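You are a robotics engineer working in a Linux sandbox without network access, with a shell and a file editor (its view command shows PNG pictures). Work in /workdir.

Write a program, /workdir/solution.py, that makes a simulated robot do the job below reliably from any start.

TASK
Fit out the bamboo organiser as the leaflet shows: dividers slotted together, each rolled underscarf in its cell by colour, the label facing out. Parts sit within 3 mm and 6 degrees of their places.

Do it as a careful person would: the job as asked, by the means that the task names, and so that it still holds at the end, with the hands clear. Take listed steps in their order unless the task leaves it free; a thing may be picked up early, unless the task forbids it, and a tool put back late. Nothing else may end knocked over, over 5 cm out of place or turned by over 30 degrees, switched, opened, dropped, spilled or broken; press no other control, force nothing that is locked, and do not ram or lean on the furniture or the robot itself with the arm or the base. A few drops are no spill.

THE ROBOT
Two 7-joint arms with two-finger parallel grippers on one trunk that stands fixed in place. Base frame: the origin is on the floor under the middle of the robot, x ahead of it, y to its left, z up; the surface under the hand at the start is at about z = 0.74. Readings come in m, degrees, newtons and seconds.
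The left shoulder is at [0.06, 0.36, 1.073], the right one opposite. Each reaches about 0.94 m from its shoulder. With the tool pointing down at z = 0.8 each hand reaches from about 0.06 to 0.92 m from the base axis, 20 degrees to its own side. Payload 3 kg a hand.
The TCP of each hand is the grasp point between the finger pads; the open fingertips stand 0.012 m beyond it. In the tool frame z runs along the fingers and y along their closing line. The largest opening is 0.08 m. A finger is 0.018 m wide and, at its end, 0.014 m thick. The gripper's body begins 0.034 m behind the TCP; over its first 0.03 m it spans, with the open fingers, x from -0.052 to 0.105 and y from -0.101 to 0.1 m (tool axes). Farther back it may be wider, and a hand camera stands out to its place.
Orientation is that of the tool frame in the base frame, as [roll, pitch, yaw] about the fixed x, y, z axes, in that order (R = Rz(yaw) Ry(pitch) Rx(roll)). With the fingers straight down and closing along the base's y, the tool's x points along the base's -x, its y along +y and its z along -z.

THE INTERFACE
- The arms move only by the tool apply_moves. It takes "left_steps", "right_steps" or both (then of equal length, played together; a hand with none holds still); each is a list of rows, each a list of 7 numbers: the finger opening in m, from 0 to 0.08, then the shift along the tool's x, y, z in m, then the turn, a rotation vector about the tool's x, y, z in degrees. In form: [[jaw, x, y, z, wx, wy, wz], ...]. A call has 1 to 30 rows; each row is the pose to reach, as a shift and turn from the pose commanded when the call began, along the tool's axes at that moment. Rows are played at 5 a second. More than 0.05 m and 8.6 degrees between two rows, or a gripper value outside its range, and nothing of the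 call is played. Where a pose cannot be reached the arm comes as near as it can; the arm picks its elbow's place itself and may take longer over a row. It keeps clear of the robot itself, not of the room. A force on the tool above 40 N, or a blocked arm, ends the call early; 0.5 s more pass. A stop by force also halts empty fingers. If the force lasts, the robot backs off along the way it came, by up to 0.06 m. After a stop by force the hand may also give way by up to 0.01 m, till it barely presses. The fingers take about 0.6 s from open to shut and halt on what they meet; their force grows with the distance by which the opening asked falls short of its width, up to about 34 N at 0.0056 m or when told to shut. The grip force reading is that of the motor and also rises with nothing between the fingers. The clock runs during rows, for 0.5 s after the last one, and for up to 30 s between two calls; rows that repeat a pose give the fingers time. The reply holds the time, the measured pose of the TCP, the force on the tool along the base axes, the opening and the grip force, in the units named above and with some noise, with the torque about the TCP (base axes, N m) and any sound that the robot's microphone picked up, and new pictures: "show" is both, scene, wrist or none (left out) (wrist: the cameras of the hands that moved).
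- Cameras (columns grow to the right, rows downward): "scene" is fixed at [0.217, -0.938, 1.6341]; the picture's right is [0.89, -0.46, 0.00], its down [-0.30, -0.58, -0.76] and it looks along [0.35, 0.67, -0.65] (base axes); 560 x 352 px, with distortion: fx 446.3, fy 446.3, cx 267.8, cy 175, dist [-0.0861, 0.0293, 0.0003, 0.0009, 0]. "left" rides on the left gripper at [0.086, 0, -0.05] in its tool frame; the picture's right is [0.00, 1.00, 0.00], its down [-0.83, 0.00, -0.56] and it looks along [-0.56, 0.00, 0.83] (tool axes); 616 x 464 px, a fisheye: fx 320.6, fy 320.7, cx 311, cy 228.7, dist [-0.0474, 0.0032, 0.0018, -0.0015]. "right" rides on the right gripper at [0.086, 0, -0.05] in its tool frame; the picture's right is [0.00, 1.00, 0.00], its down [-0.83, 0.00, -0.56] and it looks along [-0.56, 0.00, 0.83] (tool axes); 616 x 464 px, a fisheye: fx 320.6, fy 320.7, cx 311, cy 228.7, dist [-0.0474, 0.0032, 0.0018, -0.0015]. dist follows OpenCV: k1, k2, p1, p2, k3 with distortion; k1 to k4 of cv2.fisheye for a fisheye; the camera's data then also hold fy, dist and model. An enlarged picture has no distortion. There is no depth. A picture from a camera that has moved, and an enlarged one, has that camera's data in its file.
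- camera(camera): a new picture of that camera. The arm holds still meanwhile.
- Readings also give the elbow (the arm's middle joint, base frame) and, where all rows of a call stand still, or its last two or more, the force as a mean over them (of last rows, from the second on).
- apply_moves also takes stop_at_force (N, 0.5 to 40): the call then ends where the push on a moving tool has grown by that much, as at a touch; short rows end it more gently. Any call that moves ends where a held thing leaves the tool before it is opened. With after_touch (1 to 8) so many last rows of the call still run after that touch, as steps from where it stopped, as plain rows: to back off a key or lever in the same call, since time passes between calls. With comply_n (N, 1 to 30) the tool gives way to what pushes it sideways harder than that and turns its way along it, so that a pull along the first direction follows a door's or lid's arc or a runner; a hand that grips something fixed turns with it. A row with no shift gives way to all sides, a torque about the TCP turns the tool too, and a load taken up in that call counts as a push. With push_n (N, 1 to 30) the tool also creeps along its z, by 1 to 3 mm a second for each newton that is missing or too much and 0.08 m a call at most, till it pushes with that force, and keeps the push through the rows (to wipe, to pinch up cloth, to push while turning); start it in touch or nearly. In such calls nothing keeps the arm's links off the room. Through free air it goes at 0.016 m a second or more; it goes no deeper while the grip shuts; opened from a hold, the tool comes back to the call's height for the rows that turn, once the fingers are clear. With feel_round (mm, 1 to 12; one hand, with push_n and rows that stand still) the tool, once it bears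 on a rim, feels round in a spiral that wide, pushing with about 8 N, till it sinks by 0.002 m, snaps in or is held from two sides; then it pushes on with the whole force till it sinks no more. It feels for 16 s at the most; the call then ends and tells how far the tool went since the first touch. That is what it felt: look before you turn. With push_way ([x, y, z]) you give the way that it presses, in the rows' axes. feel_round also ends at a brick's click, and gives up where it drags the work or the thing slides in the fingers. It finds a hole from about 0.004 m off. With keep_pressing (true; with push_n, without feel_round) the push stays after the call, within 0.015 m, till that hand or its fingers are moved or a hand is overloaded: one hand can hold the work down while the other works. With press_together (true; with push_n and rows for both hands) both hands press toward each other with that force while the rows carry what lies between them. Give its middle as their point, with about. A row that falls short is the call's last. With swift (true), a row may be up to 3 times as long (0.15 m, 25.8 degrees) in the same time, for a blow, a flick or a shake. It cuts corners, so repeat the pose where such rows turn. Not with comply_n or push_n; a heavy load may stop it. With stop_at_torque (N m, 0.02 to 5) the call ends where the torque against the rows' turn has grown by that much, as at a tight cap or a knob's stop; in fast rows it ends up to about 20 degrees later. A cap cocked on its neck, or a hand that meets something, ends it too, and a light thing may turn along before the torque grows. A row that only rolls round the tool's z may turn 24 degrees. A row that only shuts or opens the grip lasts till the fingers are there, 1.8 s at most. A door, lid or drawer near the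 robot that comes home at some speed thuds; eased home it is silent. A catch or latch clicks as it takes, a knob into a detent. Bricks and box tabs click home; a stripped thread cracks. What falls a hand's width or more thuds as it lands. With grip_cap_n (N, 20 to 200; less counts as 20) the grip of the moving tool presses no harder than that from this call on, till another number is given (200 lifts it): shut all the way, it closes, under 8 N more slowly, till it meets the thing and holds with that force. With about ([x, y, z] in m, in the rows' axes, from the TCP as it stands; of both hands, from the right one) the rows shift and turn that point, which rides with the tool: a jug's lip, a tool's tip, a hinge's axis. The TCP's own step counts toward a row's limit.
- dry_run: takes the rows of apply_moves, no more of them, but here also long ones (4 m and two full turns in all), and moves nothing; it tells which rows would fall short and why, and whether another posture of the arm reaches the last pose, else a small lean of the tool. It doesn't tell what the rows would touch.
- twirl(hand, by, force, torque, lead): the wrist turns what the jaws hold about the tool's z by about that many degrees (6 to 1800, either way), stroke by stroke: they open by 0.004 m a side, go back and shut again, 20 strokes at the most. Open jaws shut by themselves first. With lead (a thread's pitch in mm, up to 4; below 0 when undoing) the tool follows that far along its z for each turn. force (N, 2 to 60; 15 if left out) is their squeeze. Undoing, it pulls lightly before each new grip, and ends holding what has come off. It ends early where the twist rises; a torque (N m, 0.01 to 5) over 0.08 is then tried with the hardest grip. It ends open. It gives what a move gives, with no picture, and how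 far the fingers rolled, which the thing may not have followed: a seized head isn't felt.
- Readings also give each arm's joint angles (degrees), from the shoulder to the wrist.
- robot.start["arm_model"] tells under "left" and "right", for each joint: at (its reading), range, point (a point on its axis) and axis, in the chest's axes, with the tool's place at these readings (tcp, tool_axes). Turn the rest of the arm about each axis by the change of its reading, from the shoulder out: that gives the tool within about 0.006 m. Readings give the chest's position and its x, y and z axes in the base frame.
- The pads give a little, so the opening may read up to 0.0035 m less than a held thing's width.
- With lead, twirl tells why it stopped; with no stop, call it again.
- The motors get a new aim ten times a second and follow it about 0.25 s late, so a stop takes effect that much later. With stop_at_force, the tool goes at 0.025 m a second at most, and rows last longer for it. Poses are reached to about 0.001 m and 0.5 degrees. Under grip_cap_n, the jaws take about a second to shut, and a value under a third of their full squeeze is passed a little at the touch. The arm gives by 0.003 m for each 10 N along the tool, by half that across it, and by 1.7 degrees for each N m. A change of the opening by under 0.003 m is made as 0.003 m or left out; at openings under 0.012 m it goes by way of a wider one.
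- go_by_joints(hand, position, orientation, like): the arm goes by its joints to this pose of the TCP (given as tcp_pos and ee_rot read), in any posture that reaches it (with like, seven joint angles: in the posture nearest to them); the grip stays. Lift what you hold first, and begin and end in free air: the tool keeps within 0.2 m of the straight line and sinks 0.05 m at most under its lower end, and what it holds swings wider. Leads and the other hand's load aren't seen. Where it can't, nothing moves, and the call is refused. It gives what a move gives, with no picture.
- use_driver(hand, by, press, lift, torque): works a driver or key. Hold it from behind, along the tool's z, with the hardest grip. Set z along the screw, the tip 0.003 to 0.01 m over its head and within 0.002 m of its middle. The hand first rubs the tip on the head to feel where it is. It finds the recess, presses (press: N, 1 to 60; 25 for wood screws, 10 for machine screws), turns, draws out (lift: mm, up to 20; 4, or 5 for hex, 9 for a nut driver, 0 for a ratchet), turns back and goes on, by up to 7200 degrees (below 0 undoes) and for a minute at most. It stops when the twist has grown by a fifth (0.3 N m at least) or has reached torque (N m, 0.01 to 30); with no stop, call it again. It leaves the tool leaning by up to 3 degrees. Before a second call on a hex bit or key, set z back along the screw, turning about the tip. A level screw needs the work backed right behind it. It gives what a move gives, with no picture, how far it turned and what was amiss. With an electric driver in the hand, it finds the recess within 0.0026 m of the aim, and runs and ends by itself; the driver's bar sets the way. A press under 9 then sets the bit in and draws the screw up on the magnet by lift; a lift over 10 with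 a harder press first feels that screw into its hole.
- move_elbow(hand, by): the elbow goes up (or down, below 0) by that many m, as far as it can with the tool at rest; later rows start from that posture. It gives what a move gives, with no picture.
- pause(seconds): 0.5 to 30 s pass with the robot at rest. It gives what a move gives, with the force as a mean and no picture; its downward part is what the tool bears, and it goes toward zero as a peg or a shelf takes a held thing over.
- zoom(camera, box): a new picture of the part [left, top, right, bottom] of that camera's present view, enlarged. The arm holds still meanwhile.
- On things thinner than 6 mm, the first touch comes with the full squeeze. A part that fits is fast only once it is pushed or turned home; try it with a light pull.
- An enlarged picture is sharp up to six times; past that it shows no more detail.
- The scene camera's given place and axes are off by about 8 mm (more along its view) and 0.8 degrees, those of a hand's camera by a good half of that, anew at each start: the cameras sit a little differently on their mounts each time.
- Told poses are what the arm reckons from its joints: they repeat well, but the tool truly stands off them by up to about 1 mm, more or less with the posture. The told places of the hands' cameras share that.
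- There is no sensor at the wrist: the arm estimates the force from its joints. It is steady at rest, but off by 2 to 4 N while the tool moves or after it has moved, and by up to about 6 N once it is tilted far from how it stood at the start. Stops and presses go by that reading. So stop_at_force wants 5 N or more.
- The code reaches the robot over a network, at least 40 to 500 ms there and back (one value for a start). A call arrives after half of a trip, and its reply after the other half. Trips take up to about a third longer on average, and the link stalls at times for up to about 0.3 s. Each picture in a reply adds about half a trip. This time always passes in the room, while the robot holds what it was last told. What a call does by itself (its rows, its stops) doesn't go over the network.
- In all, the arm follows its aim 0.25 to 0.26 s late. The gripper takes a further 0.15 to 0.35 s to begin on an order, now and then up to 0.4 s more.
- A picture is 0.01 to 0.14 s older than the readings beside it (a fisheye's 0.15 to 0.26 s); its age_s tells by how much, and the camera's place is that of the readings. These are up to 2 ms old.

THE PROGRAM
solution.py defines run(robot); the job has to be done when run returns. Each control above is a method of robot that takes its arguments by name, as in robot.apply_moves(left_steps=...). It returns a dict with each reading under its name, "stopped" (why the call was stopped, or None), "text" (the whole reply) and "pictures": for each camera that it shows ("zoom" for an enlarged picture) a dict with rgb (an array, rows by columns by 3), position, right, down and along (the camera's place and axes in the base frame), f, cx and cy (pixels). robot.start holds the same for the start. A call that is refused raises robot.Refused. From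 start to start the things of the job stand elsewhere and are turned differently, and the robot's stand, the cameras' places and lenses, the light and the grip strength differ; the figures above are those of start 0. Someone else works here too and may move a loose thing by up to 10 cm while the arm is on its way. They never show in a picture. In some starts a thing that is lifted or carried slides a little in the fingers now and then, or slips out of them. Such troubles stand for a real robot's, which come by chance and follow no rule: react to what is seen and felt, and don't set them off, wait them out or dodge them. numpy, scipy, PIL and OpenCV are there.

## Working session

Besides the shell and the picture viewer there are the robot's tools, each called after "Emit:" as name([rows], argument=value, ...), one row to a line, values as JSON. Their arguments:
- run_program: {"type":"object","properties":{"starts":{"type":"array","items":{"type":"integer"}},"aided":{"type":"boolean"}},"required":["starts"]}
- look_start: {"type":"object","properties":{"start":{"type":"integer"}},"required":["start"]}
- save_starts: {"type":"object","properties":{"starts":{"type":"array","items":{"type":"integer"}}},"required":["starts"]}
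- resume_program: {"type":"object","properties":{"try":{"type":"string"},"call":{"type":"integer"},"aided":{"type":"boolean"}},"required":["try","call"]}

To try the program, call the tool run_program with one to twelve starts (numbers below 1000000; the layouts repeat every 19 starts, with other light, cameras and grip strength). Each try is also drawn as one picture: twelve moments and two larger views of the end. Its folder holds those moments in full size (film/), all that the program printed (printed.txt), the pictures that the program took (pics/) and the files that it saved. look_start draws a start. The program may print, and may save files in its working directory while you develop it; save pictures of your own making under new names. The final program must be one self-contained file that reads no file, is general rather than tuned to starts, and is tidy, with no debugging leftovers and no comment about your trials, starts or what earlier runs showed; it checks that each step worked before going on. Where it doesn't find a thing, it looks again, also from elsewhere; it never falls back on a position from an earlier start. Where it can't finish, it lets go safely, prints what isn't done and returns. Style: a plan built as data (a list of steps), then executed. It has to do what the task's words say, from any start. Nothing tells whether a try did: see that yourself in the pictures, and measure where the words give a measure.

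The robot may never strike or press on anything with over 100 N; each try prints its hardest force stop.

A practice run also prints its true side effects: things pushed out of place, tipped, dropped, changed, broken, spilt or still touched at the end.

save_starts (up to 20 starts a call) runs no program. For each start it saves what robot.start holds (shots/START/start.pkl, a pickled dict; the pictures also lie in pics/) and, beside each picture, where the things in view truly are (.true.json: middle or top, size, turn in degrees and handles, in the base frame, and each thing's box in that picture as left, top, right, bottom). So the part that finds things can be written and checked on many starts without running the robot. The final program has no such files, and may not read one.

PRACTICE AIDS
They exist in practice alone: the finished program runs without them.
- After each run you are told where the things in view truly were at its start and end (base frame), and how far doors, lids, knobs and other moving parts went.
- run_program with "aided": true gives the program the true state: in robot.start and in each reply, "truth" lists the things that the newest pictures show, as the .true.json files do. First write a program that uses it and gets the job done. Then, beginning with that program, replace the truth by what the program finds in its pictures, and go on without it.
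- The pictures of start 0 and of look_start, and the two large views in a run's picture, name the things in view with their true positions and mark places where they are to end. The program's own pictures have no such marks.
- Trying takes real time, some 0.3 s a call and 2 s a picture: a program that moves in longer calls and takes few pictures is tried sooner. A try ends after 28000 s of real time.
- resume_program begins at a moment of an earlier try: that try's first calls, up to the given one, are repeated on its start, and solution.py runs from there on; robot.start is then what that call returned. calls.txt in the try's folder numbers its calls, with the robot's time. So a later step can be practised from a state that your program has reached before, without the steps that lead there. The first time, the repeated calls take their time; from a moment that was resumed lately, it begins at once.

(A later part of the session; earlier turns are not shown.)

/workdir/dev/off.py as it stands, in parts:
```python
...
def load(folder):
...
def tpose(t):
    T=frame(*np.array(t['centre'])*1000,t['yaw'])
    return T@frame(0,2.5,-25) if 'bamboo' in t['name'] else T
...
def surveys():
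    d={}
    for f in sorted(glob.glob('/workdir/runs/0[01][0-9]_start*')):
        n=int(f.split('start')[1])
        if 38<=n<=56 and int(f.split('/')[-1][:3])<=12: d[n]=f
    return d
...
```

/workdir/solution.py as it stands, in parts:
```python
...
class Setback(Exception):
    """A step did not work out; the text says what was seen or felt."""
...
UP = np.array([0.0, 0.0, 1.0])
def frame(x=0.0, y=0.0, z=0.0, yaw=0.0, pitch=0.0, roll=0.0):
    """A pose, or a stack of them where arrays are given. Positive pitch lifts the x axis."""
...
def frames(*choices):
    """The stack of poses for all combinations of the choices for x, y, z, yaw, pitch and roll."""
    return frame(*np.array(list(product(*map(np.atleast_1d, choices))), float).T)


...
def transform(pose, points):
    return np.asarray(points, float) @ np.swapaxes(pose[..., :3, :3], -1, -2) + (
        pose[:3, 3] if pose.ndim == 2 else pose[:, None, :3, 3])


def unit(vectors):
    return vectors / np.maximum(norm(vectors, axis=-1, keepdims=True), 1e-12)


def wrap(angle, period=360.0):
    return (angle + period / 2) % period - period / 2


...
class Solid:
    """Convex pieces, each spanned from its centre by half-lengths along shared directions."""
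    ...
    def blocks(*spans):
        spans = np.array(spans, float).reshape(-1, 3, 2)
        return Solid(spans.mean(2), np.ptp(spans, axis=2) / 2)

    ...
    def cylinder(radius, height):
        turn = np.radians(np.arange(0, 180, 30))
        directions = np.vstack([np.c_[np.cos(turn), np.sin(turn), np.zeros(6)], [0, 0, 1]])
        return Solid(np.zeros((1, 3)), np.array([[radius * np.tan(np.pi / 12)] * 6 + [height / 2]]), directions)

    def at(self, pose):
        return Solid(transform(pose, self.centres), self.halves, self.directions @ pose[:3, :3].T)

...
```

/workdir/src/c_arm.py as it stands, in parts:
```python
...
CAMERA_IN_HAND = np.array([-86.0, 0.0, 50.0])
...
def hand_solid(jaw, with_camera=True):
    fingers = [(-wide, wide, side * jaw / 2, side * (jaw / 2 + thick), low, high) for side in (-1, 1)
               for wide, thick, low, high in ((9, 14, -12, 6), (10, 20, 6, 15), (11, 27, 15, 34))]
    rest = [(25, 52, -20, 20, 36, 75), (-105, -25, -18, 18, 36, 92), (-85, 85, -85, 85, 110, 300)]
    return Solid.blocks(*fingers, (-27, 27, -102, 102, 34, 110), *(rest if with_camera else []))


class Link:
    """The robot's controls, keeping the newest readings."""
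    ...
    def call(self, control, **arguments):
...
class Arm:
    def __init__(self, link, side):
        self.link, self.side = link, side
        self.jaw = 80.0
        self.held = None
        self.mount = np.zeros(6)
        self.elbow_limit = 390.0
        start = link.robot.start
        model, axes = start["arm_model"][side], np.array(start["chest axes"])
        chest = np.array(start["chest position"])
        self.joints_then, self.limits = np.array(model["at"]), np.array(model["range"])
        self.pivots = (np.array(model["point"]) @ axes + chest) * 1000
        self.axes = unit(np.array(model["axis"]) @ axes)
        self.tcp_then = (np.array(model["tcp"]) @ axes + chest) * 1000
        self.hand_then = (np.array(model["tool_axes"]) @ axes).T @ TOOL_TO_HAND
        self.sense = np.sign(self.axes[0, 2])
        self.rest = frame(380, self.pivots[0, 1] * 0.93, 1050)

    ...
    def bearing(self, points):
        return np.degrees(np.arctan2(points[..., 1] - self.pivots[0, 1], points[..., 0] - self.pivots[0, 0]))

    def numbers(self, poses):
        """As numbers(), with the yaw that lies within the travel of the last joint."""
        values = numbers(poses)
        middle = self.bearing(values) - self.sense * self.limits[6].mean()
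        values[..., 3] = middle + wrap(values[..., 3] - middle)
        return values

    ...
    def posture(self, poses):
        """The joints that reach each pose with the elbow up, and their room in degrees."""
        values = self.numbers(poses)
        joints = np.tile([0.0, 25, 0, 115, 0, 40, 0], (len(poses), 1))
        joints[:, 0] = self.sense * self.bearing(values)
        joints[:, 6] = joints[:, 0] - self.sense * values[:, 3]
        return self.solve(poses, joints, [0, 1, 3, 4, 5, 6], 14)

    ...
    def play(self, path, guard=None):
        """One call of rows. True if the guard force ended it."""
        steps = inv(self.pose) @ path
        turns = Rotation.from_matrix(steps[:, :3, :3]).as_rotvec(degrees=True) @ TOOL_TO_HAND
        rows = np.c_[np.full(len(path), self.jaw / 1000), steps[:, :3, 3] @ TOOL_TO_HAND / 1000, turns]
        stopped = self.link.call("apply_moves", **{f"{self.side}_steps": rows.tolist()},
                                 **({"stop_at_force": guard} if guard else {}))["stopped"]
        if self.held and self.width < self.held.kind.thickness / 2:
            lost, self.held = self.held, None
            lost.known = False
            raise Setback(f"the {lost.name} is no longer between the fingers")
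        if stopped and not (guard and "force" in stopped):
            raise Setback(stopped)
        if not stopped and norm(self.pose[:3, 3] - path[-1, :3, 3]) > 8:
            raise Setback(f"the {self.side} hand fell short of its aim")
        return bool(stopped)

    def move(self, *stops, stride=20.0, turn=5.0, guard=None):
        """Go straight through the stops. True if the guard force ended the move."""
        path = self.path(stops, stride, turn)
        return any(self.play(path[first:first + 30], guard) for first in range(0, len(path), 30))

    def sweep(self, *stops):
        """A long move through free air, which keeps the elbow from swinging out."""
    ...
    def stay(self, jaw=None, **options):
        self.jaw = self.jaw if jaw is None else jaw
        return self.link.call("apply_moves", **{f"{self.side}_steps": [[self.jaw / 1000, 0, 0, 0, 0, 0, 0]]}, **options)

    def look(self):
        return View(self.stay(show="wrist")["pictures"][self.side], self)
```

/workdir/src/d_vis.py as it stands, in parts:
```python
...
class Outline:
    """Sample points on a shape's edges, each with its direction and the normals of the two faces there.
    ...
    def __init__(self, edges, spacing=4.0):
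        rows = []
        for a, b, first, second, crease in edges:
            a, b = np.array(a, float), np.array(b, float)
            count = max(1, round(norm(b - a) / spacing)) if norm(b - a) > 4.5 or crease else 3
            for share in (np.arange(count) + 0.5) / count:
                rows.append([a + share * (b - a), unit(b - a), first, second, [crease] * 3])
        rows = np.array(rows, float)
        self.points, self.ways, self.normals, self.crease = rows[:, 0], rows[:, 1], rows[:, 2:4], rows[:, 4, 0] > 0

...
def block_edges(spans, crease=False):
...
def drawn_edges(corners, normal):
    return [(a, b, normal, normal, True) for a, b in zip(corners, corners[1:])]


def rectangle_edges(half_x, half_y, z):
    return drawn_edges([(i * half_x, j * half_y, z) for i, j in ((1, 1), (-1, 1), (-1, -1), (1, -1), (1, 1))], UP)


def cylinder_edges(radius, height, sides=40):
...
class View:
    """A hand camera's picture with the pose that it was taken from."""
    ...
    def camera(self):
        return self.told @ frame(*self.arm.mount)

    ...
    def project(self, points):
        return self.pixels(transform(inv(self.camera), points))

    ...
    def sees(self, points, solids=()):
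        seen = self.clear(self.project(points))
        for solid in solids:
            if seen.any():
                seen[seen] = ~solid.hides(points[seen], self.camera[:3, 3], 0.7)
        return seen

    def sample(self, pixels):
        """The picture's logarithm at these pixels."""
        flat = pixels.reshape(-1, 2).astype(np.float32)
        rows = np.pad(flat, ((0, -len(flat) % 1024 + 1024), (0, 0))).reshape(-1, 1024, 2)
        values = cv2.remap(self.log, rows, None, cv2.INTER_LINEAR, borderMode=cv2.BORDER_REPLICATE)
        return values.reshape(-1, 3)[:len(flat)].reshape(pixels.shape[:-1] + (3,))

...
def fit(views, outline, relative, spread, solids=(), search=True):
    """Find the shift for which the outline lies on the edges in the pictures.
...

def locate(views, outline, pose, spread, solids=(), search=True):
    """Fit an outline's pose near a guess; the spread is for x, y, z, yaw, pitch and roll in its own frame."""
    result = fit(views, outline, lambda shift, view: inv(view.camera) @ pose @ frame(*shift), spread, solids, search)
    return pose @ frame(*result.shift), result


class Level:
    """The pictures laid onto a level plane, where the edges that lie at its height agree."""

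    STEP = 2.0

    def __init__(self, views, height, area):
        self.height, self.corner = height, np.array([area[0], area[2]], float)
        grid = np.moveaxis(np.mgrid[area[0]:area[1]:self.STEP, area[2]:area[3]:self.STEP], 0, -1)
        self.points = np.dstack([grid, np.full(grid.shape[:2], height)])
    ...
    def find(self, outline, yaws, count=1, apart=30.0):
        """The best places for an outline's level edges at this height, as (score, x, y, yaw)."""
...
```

```bash
cd /workdir && python - <<'E'
p='src/d_vis.py'; s=open(p).read()
a=s.index("def locate("); b=s.index("class Level:")
s=s[:a]+'''def locate(views, outline, pose, spread, solids=(), search=True, about=None):
    """Fit an outline's pose near a guess. The spread is for x, y, z, yaw, pitch and roll of the frame
    given as about; by default that has the base's axes and lies at the guess."""
    about = frame(*pose[:3, 3]) if about is None else about
    rest = inv(about) @ pose
    result = fit(views, outline, lambda shift, view: inv(view.camera) @ about @ frame(*shift) @ rest, spread, solids, search)
    return about @ frame(*result.shift) @ rest, result


def colour_at(view, points, solids=()):
    """The typical colour at these points as logarithms, or None where most of them are hidden."""
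    seen = view.sees(points, solids)
    return np.median(view.sample(view.project(points[seen])), 0) - view.arm.tint if seen.mean() > 0.5 else None


def colour_distance(a, b):
    """How unlike two colours are; brightness counts for less than hue."""
    brighter = (a - b).mean(-1, keepdims=True)
    return norm(a - b - 0.86 * brighter, axis=-1)


'''+s[b:]
s=s.replace('''def rectangle_edges(''','''def moved_edges(edges, pose):
    return [(*transform(pose, [a, b]), pose[:3, :3] @ first, pose[:3, :3] @ second, crease)
            for a, b, first, second, crease in edges]


def rectangle_edges(''')
s=s.replace('''        rows = []
        for a, b, first, second, crease in edges:
            a, b = np.array''','''        self.edges, rows = edges, []
        for a, b, first, second, crease in edges:
            a, b = np.array''')
open(p,'w').write(s)
p='src/c_arm.py'; s=open(p).read()
s=s.replace("        self.mount = np.zeros(6)\n","        self.mount, self.tint = np.zeros(6), np.zeros(3)\n")
s=s.replace('''        if self.held and self.width < self.held.kind.thickness / 2:
            lost, self.held = self.held, None
            lost.known = False
            raise Setback(f"the {lost.name} is no longer between the fingers")
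''','''        self.check_hold()
''')
s=s.replace('''    def move(self, *stops''','''    def check_hold(self):
        if self.held and self.width < self.held.width / 2:
            lost, self.held = self.held, None
            lost.part.pose, lost.part.sure = self.pose @ lost.pose, False
            raise Setback(f"the {lost.part.name} is no longer between the fingers")

    def move(self, *stops''')
s=s.replace('''        return self.link.call("apply_moves", **{f"{self.side}_steps": [[self.jaw / 1000, 0, 0, 0, 0, 0, 0]]}, **options)
''','''        reply = self.link.call("apply_moves", **{f"{self.side}_steps": [[self.jaw / 1000, 0, 0, 0, 0, 0, 0]]}, **options)
        self.check_hold()
        return reply
''')
open(p,'w').write(s)
E
cat > src/e_things.py <<'E'
# ---------------------------------------------------------------- the things

TABLE = 740.0


@dataclass
class Grip:
    """The hand's pose in a part's frame, the width between the pads, and how awkward it is."""
    pose: np.ndarray
    width: float
    cost: float


@dataclass
class Kind:
    """A shape with the turns that leave it unchanged, its grips, and its play once it is in its place."""
    solid: Solid
    outline: Outline
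    turns: np.ndarray = None
    grips: list = None
    play: tuple = None

    def underside(self, pose):
        solid = self.solid.at(pose)
        return (solid.centres[:, 2] - solid.halves @ abs(solid.directions[:, 2])).min()


@dataclass(eq=False)
class Thing:
    name: str
    kind: Kind
    pose: np.ndarray = None
    sure: bool = False
    home: "Thing" = None

    @property
    def solid(self):
        return self.kind.solid.at(self.pose)


@dataclass
class Hold:
    """A part with its pose in the hand's frame."""
    part: Thing
    pose: np.ndarray
    width: float


def divider_kind(length, strips):
    """A divider has a dark strip along its top, in pieces between its slots."""
    half = length / 2
    edges = [edge for edge in block_edges((-half, half, -2, 2, -20, 18)) if min(edge[0][2], edge[1][2]) < 0]
    for start, end in strips:
        edges += block_edges((start, end, -2, 2, 18, 20))
    grips = [Grip(frame(78 - half, 0, 13, 0, pitch), 4, abs(pitch) / 5) for pitch in (0, -10, -20, 10)]
    return Kind(Solid.blocks((-half, half, -2, 2, -20, 20)), Outline(edges, 3.0), frames(0, 0, 0, (0, 180), 0, 0),
                grips, (0.4, 0.7, 2.5, 0.4, 1.5, 0))


LONG = divider_kind(187, [(-93.5, -36), (-28, 28), (36, 93.5)])
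SHORT = divider_kind(160, [(-80, 80)])
LABEL = Kind(Solid.blocks((-30, 30, -0.75, 0.75, -23, 23)), Outline(block_edges((-30, 30, -0.75, 0.75, -23, 23)), 2.0),
             frames(0, 0, 0, 0, 0, 0), [Grip(frame(yaw=yaw) @ frame(28, 0, 24), 1.5, 0) for yaw in (0, 180)],
             (0.7, 1, 3, 1, 2, 2))
ROLL = Kind(Solid.cylinder(22.5, 68), Outline(cylinder_edges(22.5, 59)), frames(0, 0, 0, range(0, 360, 10), 0, 0),
            [Grip(frame(0, 0, 27, 0, pitch), 45, abs(pitch) / 10) for pitch in (0, -15, -30, 15, 30)], (3, 3, 0, 0, 0, 0))
BOX = Kind(Solid.blocks((-102, 102, -88.5, 88.5, 0, 8), (-102, 102, -88.5, -80.5, 0, 50), (-102, 102, 80.5, 88.5, 0, 50),
                        (-102, -94, -88.5, 88.5, 0, 50), (94, 102, -88.5, 88.5, 0, 50), (-35, 35, -94, -88, 9, 36)),
           Outline(rectangle_edges(102, 88.5, 50) + rectangle_edges(94, 80.5, 50)))

RACK_SLOTS = {"first long divider": (LONG, frame(0, 76, 25)), "second long divider": (LONG, frame(0, 38, 25)),
              "first short divider": (SHORT, frame(0, 0, 25)), "second short divider": (SHORT, frame(0, -38, 25)),
              "label": (LABEL, frame(0, -76, 28))}
RACK = Kind(Solid.blocks((-25, 25, -92, 92, 0, 5), (-25, 25, -92, -78, 0, 17), (-25, 25, 79, 92, 0, 17),
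                         *((-25, 25, y + 3, y + 35, 0, 17) for y in (-76, -38, 0, 38))),
            Outline(rectangle_edges(25, 92, 17)))

SHEET_LEAN = frame(pitch=-26.8)
SHEET = Kind(Solid(transform(SHEET_LEAN, [[0, 0, 150]]) + [90, 0, 0], np.array([[100.0, 216, 155]]),
                   np.array([[1, 0, 0], [0, 1, 0], SHEET_LEAN[:3, 2]])),
             Outline(moved_edges(drawn_edges([(0, 210, 297), (0, 210, 0), (0, -210, 0), (0, -210, 297)], [-1, 0, 0]),
                                 SHEET_LEAN), 6.0))

COLOURS = {"white": (0.49, 0.61, 0.56), "tan": (0.40, 0.39, 0.18), "brown": (-0.21, -0.33, -0.48),
           "pink": (0.42, 0.30, 0.31), "red": (0.18, -0.38, -0.36), "purple": (-0.13, -0.22, 0.13),
           "green": (-0.32, 0.04, -0.24), "blue": (-0.36, -0.07, 0.23), "black": (-0.47, -0.34, -0.34)}
ROLL_END = np.array([(x, y, 33.0) for x, y in product(range(-15, 16, 3), repeat=2) if x * x + y * y < 260])


def line(length):
    return Outline(drawn_edges([(0, -length / 2, 0), (0, length / 2, 0)], UP))


E
cat > src/f_table.py <<'E'
# ---------------------------------------------------------------- what is where

class Table:
    """What is known of the things on the table, and how it is read from pictures."""

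    def __init__(self, arms):
        self.arms = arms
        self.fixtures = [Solid.blocks((150, 1400, -1200, 900, 600, TABLE - 3))]
        self.box, self.rack = Thing("box", BOX), Thing("rack", RACK)
        self.plates = [Thing(name, kind, home=self.rack) for name, (kind, _) in RACK_SLOTS.items()]
        self.rolls = [Thing(f"{colour} roll", ROLL) for colour in COLOURS]
        self.colours = dict(zip(self.rolls, np.array(list(COLOURS.values()))))
        self.parts = {part.name: part for part in self.plates + self.rolls}

    def things(self, *without):
        """The things that are known to stand on the table."""
        left_out = [*without, *(arm.held.part for arm in self.arms if arm.held)]
        return [thing for thing in (self.box, self.rack, *self.parts.values()) if thing.sure and thing not in left_out]

    def solids(self, *without):
        return [thing.solid for thing in self.things(*without)] + [
            arm.held.part.kind.solid.at(arm.pose @ arm.held.pose)
            for arm in self.arms if arm.held and arm.held.part not in without]

    def settle(self, thing, pose):
        """Note a thing's pose; what stands in it goes along."""
        for part in self.parts.values():
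            if part.home is thing:
                part.pose = pose @ inv(thing.pose) @ part.pose
        thing.pose, thing.sure = pose, True

    def find_box(self, views):
        """The box's pose up to a half turn, from its rim."""
        for score, x, y, yaw in Level(views, TABLE + 50, (330, 950, -250, 450)).find(BOX.outline, np.arange(0, 180, 2.0)):
            if score > 0.27:
                return frame(x, y, TABLE, yaw)
        raise Setback("the box is not to be seen")

    def calibrate(self, arm, views, trust):
        """Find how the hand's camera sits on its mount, and the box with it, from views of the rim."""
        box = self.box.pose
        rows, sides = [np.diag(1 / np.r_[trust, trust, 1, 8, 8, 8])], [np.zeros(6)]
        for view in views:
            pose, result = locate([view], BOX.outline, box, (10, 10, 10, 1.5, 0, 0))
            if result.support > 0.6:
                weight = 1 / (0.5 + norm(result.error[:3])) ** 2
                rows.append(weight * np.c_[np.eye(3), -view.told[:3, :3]])
                sides.append(weight * (pose - box)[:3, 3])
        shifts = np.linalg.lstsq(np.vstack(rows), np.concatenate(sides), rcond=None)[0]
        box, arm.mount = frame(*shifts[:3]) @ box, arm.mount + np.r_[shifts[3:], 0, 0, 0]
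        for spread, search in ((1.0, True), (3.0, False), (3.0, False)):
            mount = arm.mount
            result = fit(views, BOX.outline,
                         lambda shift, view: inv(view.told @ frame(*mount + shift[:6])) @ box @ frame(*shift[6:]),
                         spread * np.array([2, 2, 2, 0.4, 0.4, 0.4, 1.5, 1.5, 0.3, 0.7]), search=search)
            box, arm.mount = box @ frame(*result.shift[6:]), mount + result.shift[:6]
        if result.support < 0.65:
            raise Setback(f"the {arm.side} camera's views of the box do not agree")
        self.settle(self.box, box)

    def find_holder(self, views):
        """Turn the box's frame so that the wall with the brass posts of the label holder lies toward -y."""
        xs = np.arange(-44, 45)
        patch = np.array([[(x, -93, z) for z in range(16, 33, 2)] for x in xs], float)
        evidence = {}
        for yaw in (0, 180):
            side = self.box.pose @ frame(yaw=yaw)
            points = transform(side, patch)
            facing = [(-unit(transform(inv(side), view.camera[:3, 3]) - patch[44, 4])[1], view) for view in views
                      if view.sees(points.reshape(-1, 3), self.solids(self.box)).all()]
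            square, view = max(facing, key=lambda pair: pair[0], default=(0, None))
            if square > 0.28:
                warmth = view.sample(view.project(points)).mean(1) @ [1, 0, -1]
                evidence[yaw] = warmth[abs(abs(xs) - 30) < 4].mean() - warmth[abs(abs(xs) - 30) > 8].mean() - 0.17
        if not evidence or len(evidence) == 2 and evidence[0] * evidence[180] > 0:
            raise Setback("the label holder is not to be seen")
        if evidence.get(180, 0) > evidence.get(0, 0):
            self.box.pose = self.box.pose @ frame(yaw=180)

    def find_fixtures(self, views):
        """The standing leaflets, and the walls at the table's far and left edges."""
        level = Level(views, TABLE, (350, 1250, -800, 800))
        sheets = []
        for _, x, y, yaw in level.find(line(420), np.arange(-16.0, 17), 20, 40):
            if len(sheets) < 2 and 700 < x < (sheets[0][0, 3] + 140 if sheets else 1100):
                pose, result = locate(views, SHEET.outline, frame(x, y, TABLE, yaw), (4, 25, 0, 1, 0, 0))
                if result.support > 0.33 and all(abs(pose - other)[1, 3] > 400 for other in sheets):
                    sheets.append(pose)
        behind = min(pose[0, 3] for pose in sheets) + 170 if sheets else 900
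        far = [x for _, x, _, _ in level.find(line(140), [0], 300) if x > behind]
        left = [y for _, _, y, _ in level.find(line(500), np.arange(86.0, 95), 20, 60) if y > 400]
        if not (sheets and far and left):
            raise Setback("the leaflet or the table's edges are not to be seen")
        self.fixtures[1:] = [SHEET.solid.at(pose) for pose in sheets] + [
            Solid.blocks((far[0] - 10, 1500, -1200, 900, 600, 2000)), Solid.blocks((0, 1500, left[0] - 15, 1200, 600, 2000))]
        for arm in self.arms:
            arm.elbow_limit = left[0] - 150

    def find_rack(self, views):
        """The rack by the plates that still stand in it."""
        plates = [plate for plate in self.plates if plate.home is self.rack]
        tops, whole = ([edge for plate in chosen for edge in moved_edges(plate.kind.outline.edges, RACK_SLOTS[plate.name][1])]
                       for chosen in ([plate for plate in plates if plate.kind is not LABEL] or plates, plates))
        tops, whole = Outline(tops, 3.0), Outline(whole + RACK.outline.edges, 3.0)
        level = Level(views, TABLE + tops.points[:, 2].max(), (300, 1000, 0, 680))
        trials = [locate(views, whole, frame(x, y, TABLE, yaw), (3, 3, 0, 1, 0, 0))
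                  for _, x, y, yaw in level.find(tops, np.arange(-180, 180, 2.0), 4, 15)]
        pose, result = max(trials, key=lambda trial: trial[1].support, default=(None, None))
        if not result or result.support < 0.45:
            raise Setback("the rack is not to be seen")
        self.rack.pose, self.rack.sure = pose, True
        for plate in plates:
            plate.pose, plate.sure = pose @ RACK_SLOTS[plate.name][1], True

    def roll_colour(self, views, pose, solids=()):
        colours = [colour_at(view, transform(pose, ROLL_END), solids) for view in views]
        colours = [colour for colour in colours if colour is not None]
        return np.median(colours, 0) if colours else None

    def upright_rolls(self, views, area, count, floor=TABLE):
        """The poses and colours of things that look like a standing roll and are not known yet."""
        found, taken = [], self.fixtures[1:] + self.solids()
        for _, x, y, _ in Level(views, floor + 64, area).find(ROLL.outline, [0], count + 20, 18):
            pose = frame(x, y, floor + 34)
            if len(found) < count and ROLL.solid.gaps(pose[None], taken)[0] > -10:
                pose, result = locate(views, ROLL.outline, pose, (2, 2, 0, 0, 0, 0), taken)
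                colour = self.roll_colour(views, pose)
                if result.support > 0.42 and colour is not None:
                    found.append((pose, colour))
                    taken.append(ROLL.solid.at(pose))
        return found

    def find_rolls(self, views):
        """All nine rolls, named by their colours, and with them each camera's tint."""
        for roll in self.rolls:
            roll.sure = False
        found = self.upright_rolls([view for view in views if view.arm.side == "right"], (270, 1000, -470, 250), 9)
        if len(found) < 9:
            raise Setback(f"only {len(found)} of the rolls are to be seen")
        poses, colours = map(np.array, zip(*found))
        palette = np.array(list(COLOURS.values()))
        distances = colour_distance(palette[:, None], colours - colours.mean(0))
        for roll, match in zip(self.rolls, linear_sum_assignment(distances ** 2)[1]):
            roll.pose, roll.sure = poses[match], True
        if max(distances[linear_sum_assignment(distances ** 2)]) > 0.25:
            raise Setback("the rolls' colours are not those of the leaflet")
        for arm in self.arms:
            own = [view for view in views if view.arm is arm]
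            seen = [(self.roll_colour(own, roll.pose, self.solids(roll)), roll) for roll in self.rolls]
            arm.tint = arm.tint + np.median([colour - self.colours[roll] for colour, roll in seen if colour is not None], 0)

    def review_rolls(self, view):
        """Notice the standing rolls that are no longer where they were."""
        for roll in self.things():
            if roll.kind is ROLL and roll.pose[2, 2] > 0.99 and unit(view.camera[:3, 3] - roll.pose[:3, 3])[2] > 0.55:
                colour = self.roll_colour([view], roll.pose, self.solids(roll))
                if colour is not None and colour_distance(colour, self.colours[roll]) > 0.24:
                    roll.sure, roll.home = False, None

    def confirm(self, thing, views, spread, least=0.5, about=None):
        """Fit a thing near where it is believed to be. True if it is there."""
        pose, result = locate(views, thing.kind.outline, thing.pose, spread, self.solids(thing), about=about)
        thing.sure = result.support > least
        if thing.sure:
            self.settle(thing, pose)
        return thing.sure


E
cat > src/g_move.py <<'E'
# ---------------------------------------------------------------- finding the way

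CARRY_HEIGHT = 832.0
BACK_OFF = 50.0


def raised(pose, by):
    return frame(z=by) @ pose


class Planner:
    """Chooses stances, viewpoints and routes that keep clear of everything on the table."""

    def __init__(self, table):
        self.table = table

    def obstacles(self, arm, *without):
        other = next(other for other in self.table.arms if other is not arm)
        carried = [arm.held.part] if arm.held else []
        return self.table.fixtures + self.table.solids(*without, *carried) + [hand_solid(other.width).at(other.pose)]

    def gaps(self, arm, poses):
        """The least gap of the hand and its load at each pose."""
        obstacles = self.obstacles(arm)
        gaps = hand_solid(arm.held.width if arm.held else max(arm.jaw, arm.width)).gaps(poses, obstacles)
        return np.minimum(gaps, arm.held.part.kind.solid.gaps(poses @ arm.held.pose, obstacles)) if arm.held else gaps

    def route(self, arm, goal):
        """The stops of a clear way to the goal, or None."""
        for height, pull in sorted(product((0, 900, 960, 1030), (0, 60, 130, 220)), key=lambda way: max(way[0], 860) + way[1]):
            stops = [frame(-pull, 0, max(0, height - pose[2, 3])) @ pose for pose in (arm.pose, goal)] + [goal]
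            path = np.array([arm.pose, *arm.path(stops, 15, 6)])
            gaps = self.gaps(arm, path)
            steps = np.r_[0, np.cumsum(norm(np.diff(path[:, :3, 3], axis=0), axis=1))] / 8
            needed = np.minimum(15, np.minimum(gaps[0] + steps, gaps[-1] + steps[-1] - steps)) - 1.5
            if (gaps >= needed).all() and arm.posture(path[1:])[1].min() > 3:
                return [stop for before, stop in zip([arm.pose] + stops, stops) if not np.allclose(before, stop)]
        return None

    def travel(self, arm, goal):
        stops = self.route(arm, goal)
        if stops is None:
            raise Setback(f"there is no clear way for the {arm.side} hand")
        if stops:
            arm.sweep(*stops)

    def look_at(self, arm, target, bearing, lean, distance):
        """A view of the target from as near to the given direction and distance as the arm can come."""
        changes = np.array(list(product(range(-90, 91, 15), range(-24, 17, 8), (0, 30, 70))), float)
        changes = changes[np.argsort(abs(changes) @ [1 / 15, 1 / 8, 1 / 40])]
        bearings, leans, distances = (changes + [bearing, lean, distance]).T
        poses = frame(yaw=bearings, pitch=leans - 22)
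        poses[:, :3, 3] = target + frame(yaw=bearings, pitch=leans)[:, :3, 2] * distances[:, None]
        poses = poses @ frame(*-CAMERA_IN_HAND)
        for pose in poses[(self.gaps(arm, poses) > 15) & (arm.posture(poses)[1] > 10) & (leans > -3)][:12]:
            stops = self.route(arm, pose)
            if stops:
                arm.sweep(*stops)
                return [arm.look()]
        return []

    def stance(self, arm, part, grip, poses, jaw):
        """The cost of the easiest hand pose that holds the part by the grip at one of the poses, and that pose."""
        poses = (poses[:, None] @ part.kind.turns).reshape(-1, 4, 4)
        hands = poses @ grip.pose
        level = hands[:, 2, 2] > 0.5
        if not level.any():
            return np.inf, None
        poses, hands = poses[level], hands[level]
        lift = CARRY_HEIGHT - part.kind.underside(poses[0])
        stages = np.concatenate([hands, hands @ frame(z=BACK_OFF / 2), hands @ frame(z=BACK_OFF), raised(hands, lift)])
        gaps = hand_solid(jaw).gaps(stages, self.obstacles(arm, part)).reshape(4, -1).min(0)
        room = np.full(len(hands), -1.0)
        if (gaps > 2.5).any():
            room[gaps > 2.5] = arm.posture(stages[np.tile(gaps > 2.5, 4)])[1].reshape(4, -1).min(0)
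        twist = abs(arm.numbers(hands)[:, 3] - arm.bearing(hands[:, :3, 3]))
        costs = np.where(room > 5, 25 / np.maximum(gaps - 1, 1) + 40 / np.maximum(room, 1) + twist / 200, np.inf)
        return costs.min() + grip.cost, hands[costs.argmin()]


E
cat > src/h_job.py <<'E'
# ---------------------------------------------------------------- the job

class Job:
    def __init__(self, robot):
        link = Link(robot)
        self.left, self.right = self.arms = Arm(link, "left"), Arm(link, "right")
        self.table = Table(self.arms)
        self.planner = Planner(self.table)
        self.views = [View(robot.start["pictures"][arm.side], arm) for arm in self.arms]

    def views_by(self, arm):
        return [view for view in self.views if view.arm is arm]

    def use(self, arm):
        """Send the other arm out of the way."""
        for other in self.arms:
            if other is not arm and norm(other.pose - other.rest) > 10:
                self.planner.travel(other, other.rest)
        return arm

    def look_over_table(self, attempt):
        places = {self.right: [(400, -260), (680, -260), (660, -40), (400, -40)], self.left: [(540, 110), (560, 330)]}
        for arm, spots in places.items():
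            self.use(arm)
            for x, y in spots:
                arm.sweep(frame(x - 30 * attempt, y - 20 * attempt, 1025 + 20 * attempt))
                self.views.append(arm.look())
        self.table.settle(self.table.box, self.table.find_box(self.views_by(self.left)))
        self.table.find_fixtures(self.views)

    def calibrate(self, side, attempt):
        arm, box = self.use(getattr(self, side)), self.table.box
        middle, yaw = transform(box.pose, [0, 0, 50]), numbers(box.pose)[3] + 25 * attempt
        wishes = {"left": [(yaw + 90, 36, 220), (yaw - 90, 36, 220), (yaw, 6, 200), (yaw + 180, 14, 190)],
                  "right": [(-30, 20, 200), (30, 36, 230), (120, 10, 200)]}[side]
        self.table.fixtures.append(Solid.blocks((150, 1400, -1200, 900, TABLE, CARRY_HEIGHT)))
        try:
            for wish in sorted(wishes, key=lambda wish: arm.numbers(frame(*middle, wish[0]))[3]):
                self.views += self.planner.look_at(arm, middle, *wish)
        finally:
            self.table.fixtures.pop()
        self.table.calibrate(arm, self.views_by(arm), 20 if arm is self.left else 1)

    def take_stock(self, attempt):
        self.table.find_fixtures(self.views)
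        self.table.find_rolls(self.views)
        self.table.find_rack(self.views_by(self.left))
        self.table.find_holder(self.views)

    def choose(self, part, goals):
        """The arm and grip that serve best both where the part is and at one of the goals."""
        ways = []
        for arm, grip in product(self.arms, part.kind.grips):
            cost, _ = self.planner.stance(arm, part, grip, part.pose[None], grip.width + 16)
            if cost < np.inf:
                ways.append((cost + self.planner.stance(arm, part, grip, goals, grip.width + 9)[0], arm, grip))
        cost, arm, grip = min(ways, key=lambda way: way[0], default=(np.inf, None, None))
        return (arm, grip) if cost < np.inf else None

    def take(self, arm, part, grip):
        self.use(arm)
        arm.jaw = grip.width + 16
        for _ in range(3):
            cost, hand = self.planner.stance(arm, part, grip, part.pose[None], arm.jaw)
            if cost == np.inf:
                raise Setback(f"there is no room to take the {part.name}")
            self.planner.travel(arm, hand @ frame(z=BACK_OFF))
            view, before = arm.look(), part.pose
            self.table.review_rolls(view)
            if not (part.sure and self.table.confirm(part, [view], (2.5, 2.5, 0.3, 1, 0, 0), 0.4)):
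                raise Setback(f"the {part.name} is not where it was")
            if norm((part.pose - before)[:3, 3]) < 3:
                break
        hand = part.pose @ inv(before) @ hand if part.kind is not ROLL else frame(*(part.pose - before)[:3, 3]) @ hand
        if arm.move(hand @ frame(z=BACK_OFF * 0.7), hand, stride=5, guard=8):
            raise Setback(f"the fingers met something on their way to the {part.name}")
        arm.stay(0)
        if abs(arm.width - grip.width) > min(3.5, grip.width / 2):
            part.sure = False
            raise Setback(f"the fingers did not close on the {part.name}")
        in_hand = inv(arm.pose) @ hand @ inv(grip.pose)
        in_hand[1, 3] = 0
        arm.held, part.home = Hold(part, in_hand, grip.width), None
        arm.move(raised(arm.pose, CARRY_HEIGHT - part.kind.underside(part.pose)), stride=12)

    def sight(self, arm):
        """See the held part and the box in one picture."""
        view, held = arm.look(), arm.held
        self.table.review_rolls(view)
        pose, result = locate([view], held.part.kind.outline, view.hand @ held.pose, (2, 0.4, 2.5, 0.3, 2, 0.3),
                              self.table.solids(held.part), about=view.hand)
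        if result.support > 0.35:
            held.pose = inv(view.hand) @ pose
        self.table.confirm(self.table.box, [view], (1.5, 1.5, 0.4, 0.6, 0, 0))
        return result

    def put(self, arm, part, place):
        held, box = arm.held, self.table.box
        goal = box.pose @ place
        cost, hand = self.planner.stance(arm, part, Grip(inv(held.pose), held.width, 0), goal[None], held.width + 9)
        if cost == np.inf:
            raise Setback(f"there is no room to put the {part.name} in")
        place = inv(box.pose) @ hand @ held.pose

        def aim(height, nudge=0.0):
            return box.pose @ raised(place, height) @ frame(nudge) @ inv(held.pose)

        depth = part.kind.underside(goal)
        entry = (776 if part.kind is LABEL else 790) - depth
        self.planner.travel(arm, aim(CARRY_HEIGHT - depth))
        self.sight(arm)
        for nudge in (0, 0, 1, -1, 2, -2):
            if not box.sure:
                raise Setback("the box is not where it was")
            if part.kind is not ROLL:
                arm.move(aim(entry + (17 if part.kind is LABEL else 5)), stride=8)
                self.sight(arm)
                arm.move(aim(entry + (17 if part.kind is LABEL else 5), nudge))
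            else:
                arm.move(aim(CARRY_HEIGHT - depth - 10))
            arm.move(aim(entry + 2, nudge), aim(-3 if part.kind is not LABEL else 0, nudge), stride=3, guard=8)
            if (arm.pose @ held.pose)[2, 3] - (box.pose @ place)[2, 3] < 4:
                break
            arm.move(aim(entry + 17 if part.kind is not ROLL else CARRY_HEIGHT - depth), stride=8)
            self.sight(arm)
        else:
            raise Setback(f"the {part.name} does not go in")
        self.let_go(arm)
        part.home = box

    def let_go(self, arm):
        held, arm.held = arm.held, None
        held.part.pose = arm.pose @ held.pose
        arm.stay(max(held.width + 9, 12.5))
        arm.move(arm.pose @ frame(z=BACK_OFF), stride=10)

    def check(self, part, place, views):
        """Whether the part is seen to sit in its place."""
        table = self.table
        table.confirm(table.box, views, (1.5, 1.5, 0.4, 0.6, 0, 0))
        goal = part.pose = table.box.pose @ place
        table.confirm(part, views, part.kind.play, 0.35, goal)
        error = numbers(inv(goal) @ part.pose)
        return part.sure and norm(error[:3]) < 2.5 and abs(error[3:]).max() < 4

    def fit_in(self, name, place, attempt):
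        part, box = self.table.parts[name], self.table.box
        if not part.sure:
            raise Setback(f"the {name} is lost")
        put_at = raised(place, 14) if part.kind is LABEL else place
        way = self.choose(part, (box.pose @ put_at)[None])
        if not way:
            raise Setback(f"neither hand can bring the {name} to its place")
        arm, grip = way
        self.take(arm, part, grip)
        self.put(arm, part, put_at)
        if not self.check(part, place, [arm.look()]):
            raise Setback(f"the {name} does not sit in its place")

    def make_safe(self):
        for arm in self.arms:
            if arm.held:
                self.let_go(arm)

    def clear_hands(self, attempt):
        self.use(None)


@dataclass
class Step:
    name: str
    action: callable
    arguments: tuple = ()


LEAFLET = [("second long divider", frame(0, 27.5, 28)), ("first long divider", frame(0, -27.5, 28)),
           ("second short divider", frame(32, 0, 28, 90)), ("first short divider", frame(-32, 0, 28, 90)),
           *((f"{colour} roll", frame(x, y, 42))
             for y, row in ((55, ("green", "blue", "black")), (0, ("pink", "red", "purple")), (-55, ("white", "tan", "brown")))
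             for x, colour in zip((-64, 0, 64), row)),
           ("label", frame(0, -90.3, 35))]

PLAN = [Step("look over the table", Job.look_over_table),
        *(Step(f"calibrate the {side} camera", Job.calibrate, (side,)) for side in ("left", "right")),
        Step("take stock of the parts", Job.take_stock),
        *(Step(f"fit the {name}", Job.fit_in, (name, place)) for name, place in LEAFLET),
        Step("clear the hands", Job.clear_hands)]


def run(robot):
    job = Job(robot)
    for step in PLAN:
        for attempt in range(2):
            try:
                step.action(job, *step.arguments, attempt)
                break
            except Setback as setback:
                print(f"{step.name}: {setback}")
                job.make_safe()
E
cat > dev/wrap.py <<'E'


# ======== development wrapper
import pickle, time, traceback
class Log:
    def __init__(s, robot):
        s.robot=robot; s.start=robot.start; s.Refused=robot.Refused; s.log=[('start',{},robot.start)]
    def __getattr__(s, name):
        def f(**kw):
            try: r=getattr(s.robot,name)(**kw)
            except s.Refused as e: s.log.append((name,kw,{'refused':str(e)})); raise
            s.log.append((name,kw,r)); return r
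        return f
_run=run
def run(robot):
    robot=Log(robot)
    try: _run(robot)
    finally: pickle.dump(robot.log,open('log.pkl','wb'))
E
cat > build.sh <<'E'
#!/bin/bash
cd /workdir
if [ "$1" = final ]; then cat src/[a-z]_*.py > solution.py; else cat src/[a-z]_*.py dev/wrap.py $2 > solution.py; fi
python -c "import solution" && wc -l solution.py
E
chmod +x build.sh; ./build.sh
cd dev; cat > t16.py <<'E'
from off import *
for n,f in sorted(surveys().items()):
    t0=time.time()
    link,A,V,truth=load(f); T=Table([A['left'],A['right']]); views=V['left']+V['right']
    try:
        T.settle(T.box,T.find_box(V['left'][:3])); T.find_fixtures(V['left'][:3]+V['right'][:5])
        T.calibrate(A['left'],V['left'][:7],20); T.calibrate(A['right'],V['right'],1)
        T.find_fixtures(views); T.find_rolls(views); T.find_rack(V['left'][:7]); T.find_holder(views)
    except Setback as e: print(n,e); continue
    tb=tpose([t for t in truth if 'bamboo' in t['name']][0])
    rolls=[r for r in [[np.array(t['centre'])*1000 for t in u.truth if 'rolled' in t['name']] for u in V['right']] if len(r)==9][0]
    lab=tpose([t for t in truth if 'label' in t['name']][0])
    cd=[]
    for u in views:
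        T.review_rolls(u)
    print(n,numbers(inv(tb)@T.box.pose)[:4].round(1),'rolls',np.round(max(norm(r.pose[:3,3]-p) for r,p in zip(T.rolls,rolls)),1),sum(r.sure for r in T.rolls),'lab',numbers(inv(lab)@T.parts['label'].pose)[:4].round(1),[f.centres[0,:2].round().tolist() for f in T.fixtures[1:-2]],A['left'].elbow_limit+150,round(time.time()-t0))
E
python t16.py
```

```text
1136 solution.py
38 [ 0.7  0.7 -0.7 -0.1] rolls 2.1 9 lab [-1.  -1.1  0.  -0.1] [[982.0, 45.0], [983.0, -573.0]] 546.0 10
39 [-0.3  0.5 -0.2 -0.3] rolls 1.1 9 lab [-1.2  1.2  0.  -0.3] [[1001.0, 124.0], [1035.0, -624.0]] 546.0 10
40 [ 0.3  0.  -0.3 -0.4] rolls 2.1 9 lab [-1.1 -0.6  0.   0. ] [[1036.0, 59.0], [1084.0, -576.0]] 596.0 10
41 [-0.3  0.8  0.7 -0.1] rolls 1.1 9 lab [-1.1 -0.7  0.   0.2] [[1038.0, -17.0], [1086.0, -628.0]] 546.0 9
42 [ 1.3  0.  -0.1 -0. ] rolls 2.6 9 lab [-0.5  0.2  0.  -0.5] [[1024.0, 80.0], [1085.0, -582.0]] 596.0 10
43 [-0.4  0.2 -0.1 -0.4] rolls 1.1 9 lab [-0.2 -0.9  0.  -0.3] [[1029.0, 40.0], [1036.0, -575.0]] 528.0 10
44 [-1.2 -0.2  0.1  0.4] rolls 1.9 9 lab [-0.7 -0.3  0.   0. ] [[1034.0, 46.0], [1035.0, -629.0]] 546.0 10
45 [ 0.2  0.  -0.5 -0.5] rolls 1.5 9 lab [ 0.2 -0.1  0.  -0.2] [[949.0, 235.0], [984.0, -631.0]] 628.0 9
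46 [ 0.5 -0.2 -0.4  0.3] rolls 1.4 9 lab [ 0.8 -0.8  0.   0.3] [[1016.0, 56.0], [1034.0, -605.0]] 646.0 9
47 [-0.5  0.  -0.3 -0.5] rolls 2.2 9 lab [-0.1 -0.8  0.   0.3] [[983.0, 107.0], [1033.0, -573.0]] 544.0 9
48 [ 0.2 -0.1  0.4 -0.4] rolls 2.0 9 lab [-0.2  0.4  0.   0. ] [[1062.0, 93.0], [1086.0, -575.0]] 546.0 9
49 [ 0.4  0.8 -1.  -0.1] rolls 1.5 9 lab [-1.  -0.4  0.  -0. ] [[914.0, 134.0], [983.0, -623.0]] 528.0 9
50 [ 0.4 -0.1  0.2 -0.2] rolls 1.5 9 lab [ 0.1 -0.4  0.   0.2] [[1010.0, 105.0], [1033.0, -623.0]] 548.0 9
51 [ 0.5  0.3 -0.5 -0.2] rolls 1.3 9 lab [-0.3  0.9  0.  -0.4] [[1003.0, -51.0], [1034.0, -623.0]] 546.0 9
54 [-0.6 -0.6 -0.9  0. ] rolls 2.6 9 lab [ 0.2 -2.7  0.   0.1] [[1085.0, 143.0], [1083.0, -589.0]] 626.0 9
56 [-0.5 -0.6  0.4  0.3] rolls 1.5 9 lab [-1.3  0.1  0.  -0. ] [[962.0, -6.0], [984.0, -627.0]] 546.0 9
```

Emit:
run_program(starts=[0,3], aided=true)

```text
start 0: the program ran to its end; ended at 664 s after 318 calls; force stops 0; side effects: none; picture: runs/012_start0/film.png
truly, at the start (base frame, m): bamboo organiser middle [0.65, 0.07, 0.765], turned 163.0 degrees; long divider middle [0.574, 0.408, 0.765], turned -3.0 degrees; short divider middle [0.57, 0.332, 0.765], turned -3.0 degrees; long divider middle [0.572, 0.37, 0.765], turned -3.0 degrees; short divider middle [0.568, 0.294, 0.765], turned -3.0 degrees; label card middle [0.566, 0.256, 0.768], turned -3.0 degrees; rolled underscarf middle [0.617, -0.222, 0.774], turned 69.0 degrees; rolled underscarf middle [0.884, -0.284, 0.774], turned -144.0 degrees; rolled underscarf middle [0.457, -0.083, 0.774], turned -155.0 degrees; rolled underscarf middle [0.754, -0.133, 0.774], turned -22.0 degrees; rolled underscarf middle [0.39, -0.292, 0.774], turned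 158.0 degrees; rolled underscarf middle [0.663, -0.108, 0.774], turned -28.0 degrees; rolled underscarf middle [0.427, -0.163, 0.774], turned -180.0 degrees; rolled underscarf middle [0.577, -0.298, 0.774], turned 164.0 degrees; rolled underscarf middle [0.574, -0.147, 0.774], turned 79.0 degrees; divider rack middle [0.57, 0.332, 0.748], turned -93.0 degrees
truly, at the end (base frame, m): bamboo organiser middle [0.65, 0.069, 0.765], turned 163.0 degrees; long divider middle [0.574, 0.408, 0.765], turned -3.0 degrees; short divider middle [0.68, 0.057, 0.768], turned -107.0 degrees; long divider middle [0.641, 0.04, 0.768], turned -17.0 degrees; short divider middle [0.568, 0.294, 0.765], turned -3.0 degrees; label card middle [0.677, 0.152, 0.786], turned 163.0 degrees; rolled underscarf middle [0.727, 0.102, 0.782], turned 152.0 degrees; rolled underscarf middle [0.884, -0.284, 0.774], turned -144.0 degrees; rolled underscarf middle [0.604, 0.136, 0.782], turned -170.0 degrees; rolled underscarf middle [0.709, 0.047, 0.782], turned 31.0 degrees; rolled underscarf middle [0.39, -0.292, 0.774], turned 158.0 degrees; rolled underscarf middle [0.589, 0.085, 0.782], turned -16.0 degrees; rolled underscarf middle [0.695, -0.005, 0.782], turned -124.0 degrees; rolled underscarf middle [0.63, 0.013, 0.782], turned 154.0 degrees; rolled underscarf middle [0.573, 0.031, 0.782], turned 65.0 degrees; short arm middle [0.524, -0.415, 0.754], turned 0.0 degrees
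calibrate the right camera: the left arm has no room to go on
calibrate the right camera: the left arm has no room to go on
fit the second long divider: the second long divider does not sit in its place
fit the first long divider: neither hand can bring the first long divider to its place
fit the first long divider: neither hand can bring the first long divider to its place
fit the second short divider: neither hand can bring the second short divider to its place
fit the second short divider: neither hand can bring the second short divider to its place
fit the green roll: the green roll does not go in
fit the green roll: the green roll is not where it was
fit the blue roll: the blue roll does not go in
fit the blue roll: the blue roll is not where it was
fit the pink roll: the pink roll does not go in
fit the pink roll: the pink roll is not where it was
fit the red roll: neither hand can bring the red roll to its place
fit the red roll: neither hand can bring the red roll to its place
fit the tan roll: neither hand can bring the tan roll to its place
fit the tan roll: neither hand can bring the tan roll to its place
fit the brown roll: the brown roll does not go in
fit the brown roll: the brown roll is not where it was
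fit the label: the label does not go in
fit the label: the fingers did not close on the label

start 3: the program crashed; ended at 3 s after 2 calls; force stops 0; side effects: none; picture: runs/012_start3/film.png
truly, at the start (base frame, m): bamboo organiser middle [0.665, 0.054, 0.765], turned -14.0 degrees; long divider middle [0.681, 0.4, 0.765], turned 20.0 degrees; short divider middle [0.708, 0.329, 0.765], turned 20.0 degrees; long divider middle [0.694, 0.365, 0.765], turned 20.0 degrees; short divider middle [0.721, 0.293, 0.765], turned 20.0 degrees; label card middle [0.734, 0.258, 0.768], turned 20.0 degrees; rolled underscarf middle [0.684, -0.252, 0.774], turned 77.0 degrees; rolled underscarf middle [0.764, -0.357, 0.774], turned 82.0 degrees; rolled underscarf middle [0.565, -0.164, 0.774], turned 165.0 degrees; rolled underscarf middle [0.8, -0.136, 0.774], turned -132.0 degrees; rolled underscarf middle [0.569, -0.347, 0.774], turned 73.0 degrees; rolled underscarf middle [0.656, -0.127, 0.774], turned 2.0 degrees; rolled underscarf middle [0.569, -0.241, 0.774], turned -19.0 degrees; rolled underscarf middle [0.659, -0.348, 0.774], turned 1.0 degrees; rolled underscarf middle [0.796, -0.231, 0.774], turned 110.0 degrees; short arm middle [0.624, -0.415, 0.754], turned 0.0 degrees
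truly, at the end (base frame, m): bamboo organiser middle [0.665, 0.054, 0.765], turned -14.0 degrees; long divider middle [0.681, 0.4, 0.765], turned 20.0 degrees; short divider middle [0.708, 0.329, 0.765], turned 20.0 degrees; long divider middle [0.694, 0.365, 0.765], turned 20.0 degrees; short divider middle [0.721, 0.293, 0.765], turned 20.0 degrees; label card middle [0.734, 0.258, 0.768], turned 20.0 degrees; rolled underscarf middle [0.684, -0.252, 0.774], turned 77.0 degrees; rolled underscarf middle [0.764, -0.357, 0.774], turned 82.0 degrees; rolled underscarf middle [0.565, -0.164, 0.774], turned 165.0 degrees; rolled underscarf middle [0.8, -0.136, 0.774], turned -132.0 degrees; rolled underscarf middle [0.569, -0.347, 0.774], turned 73.0 degrees; rolled underscarf middle [0.656, -0.127, 0.774], turned 2.0 degrees; rolled underscarf middle [0.569, -0.241, 0.774], turned -19.0 degrees; rolled underscarf middle [0.659, -0.348, 0.774], turned 1.0 degrees; rolled underscarf middle [0.796, -0.231, 0.774], turned 110.0 degrees; short arm middle [0.624, -0.415, 0.754], turned 0.0 degrees
look over the table: the left arm has no room to go on
look over the table: the left arm has no room to go on
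Traceback (most recent call last):
  File "solution.py", line 1135, in run
    try: _run(robot)
         ~~~~^^^^^^^
  File "solution.py", line 1114, in run
    step.action(job, *step.arguments, attempt)
    ~~~~~~~~~~~^^^^^^^^^^^^^^^^^^^^^^^^^^^^^^^
  File "solution.py", line 952, in calibrate
    middle, yaw = transform(box.pose, [0, 0, 50]), numbers(box.pose)[3] + 25 * attempt
                  ~~~~~~~~~^^^^^^^^^^^^^^^^^^^^^^
  File "solution.py", line 49, in transform
    return np.asarray(points, float) @ np.swapaxes(pose[..., :3, :3], -1, -2) + (
                                                   ~~~~^^^^^^^^^^^^^
TypeError: 'NoneType' object is not subscriptable
```

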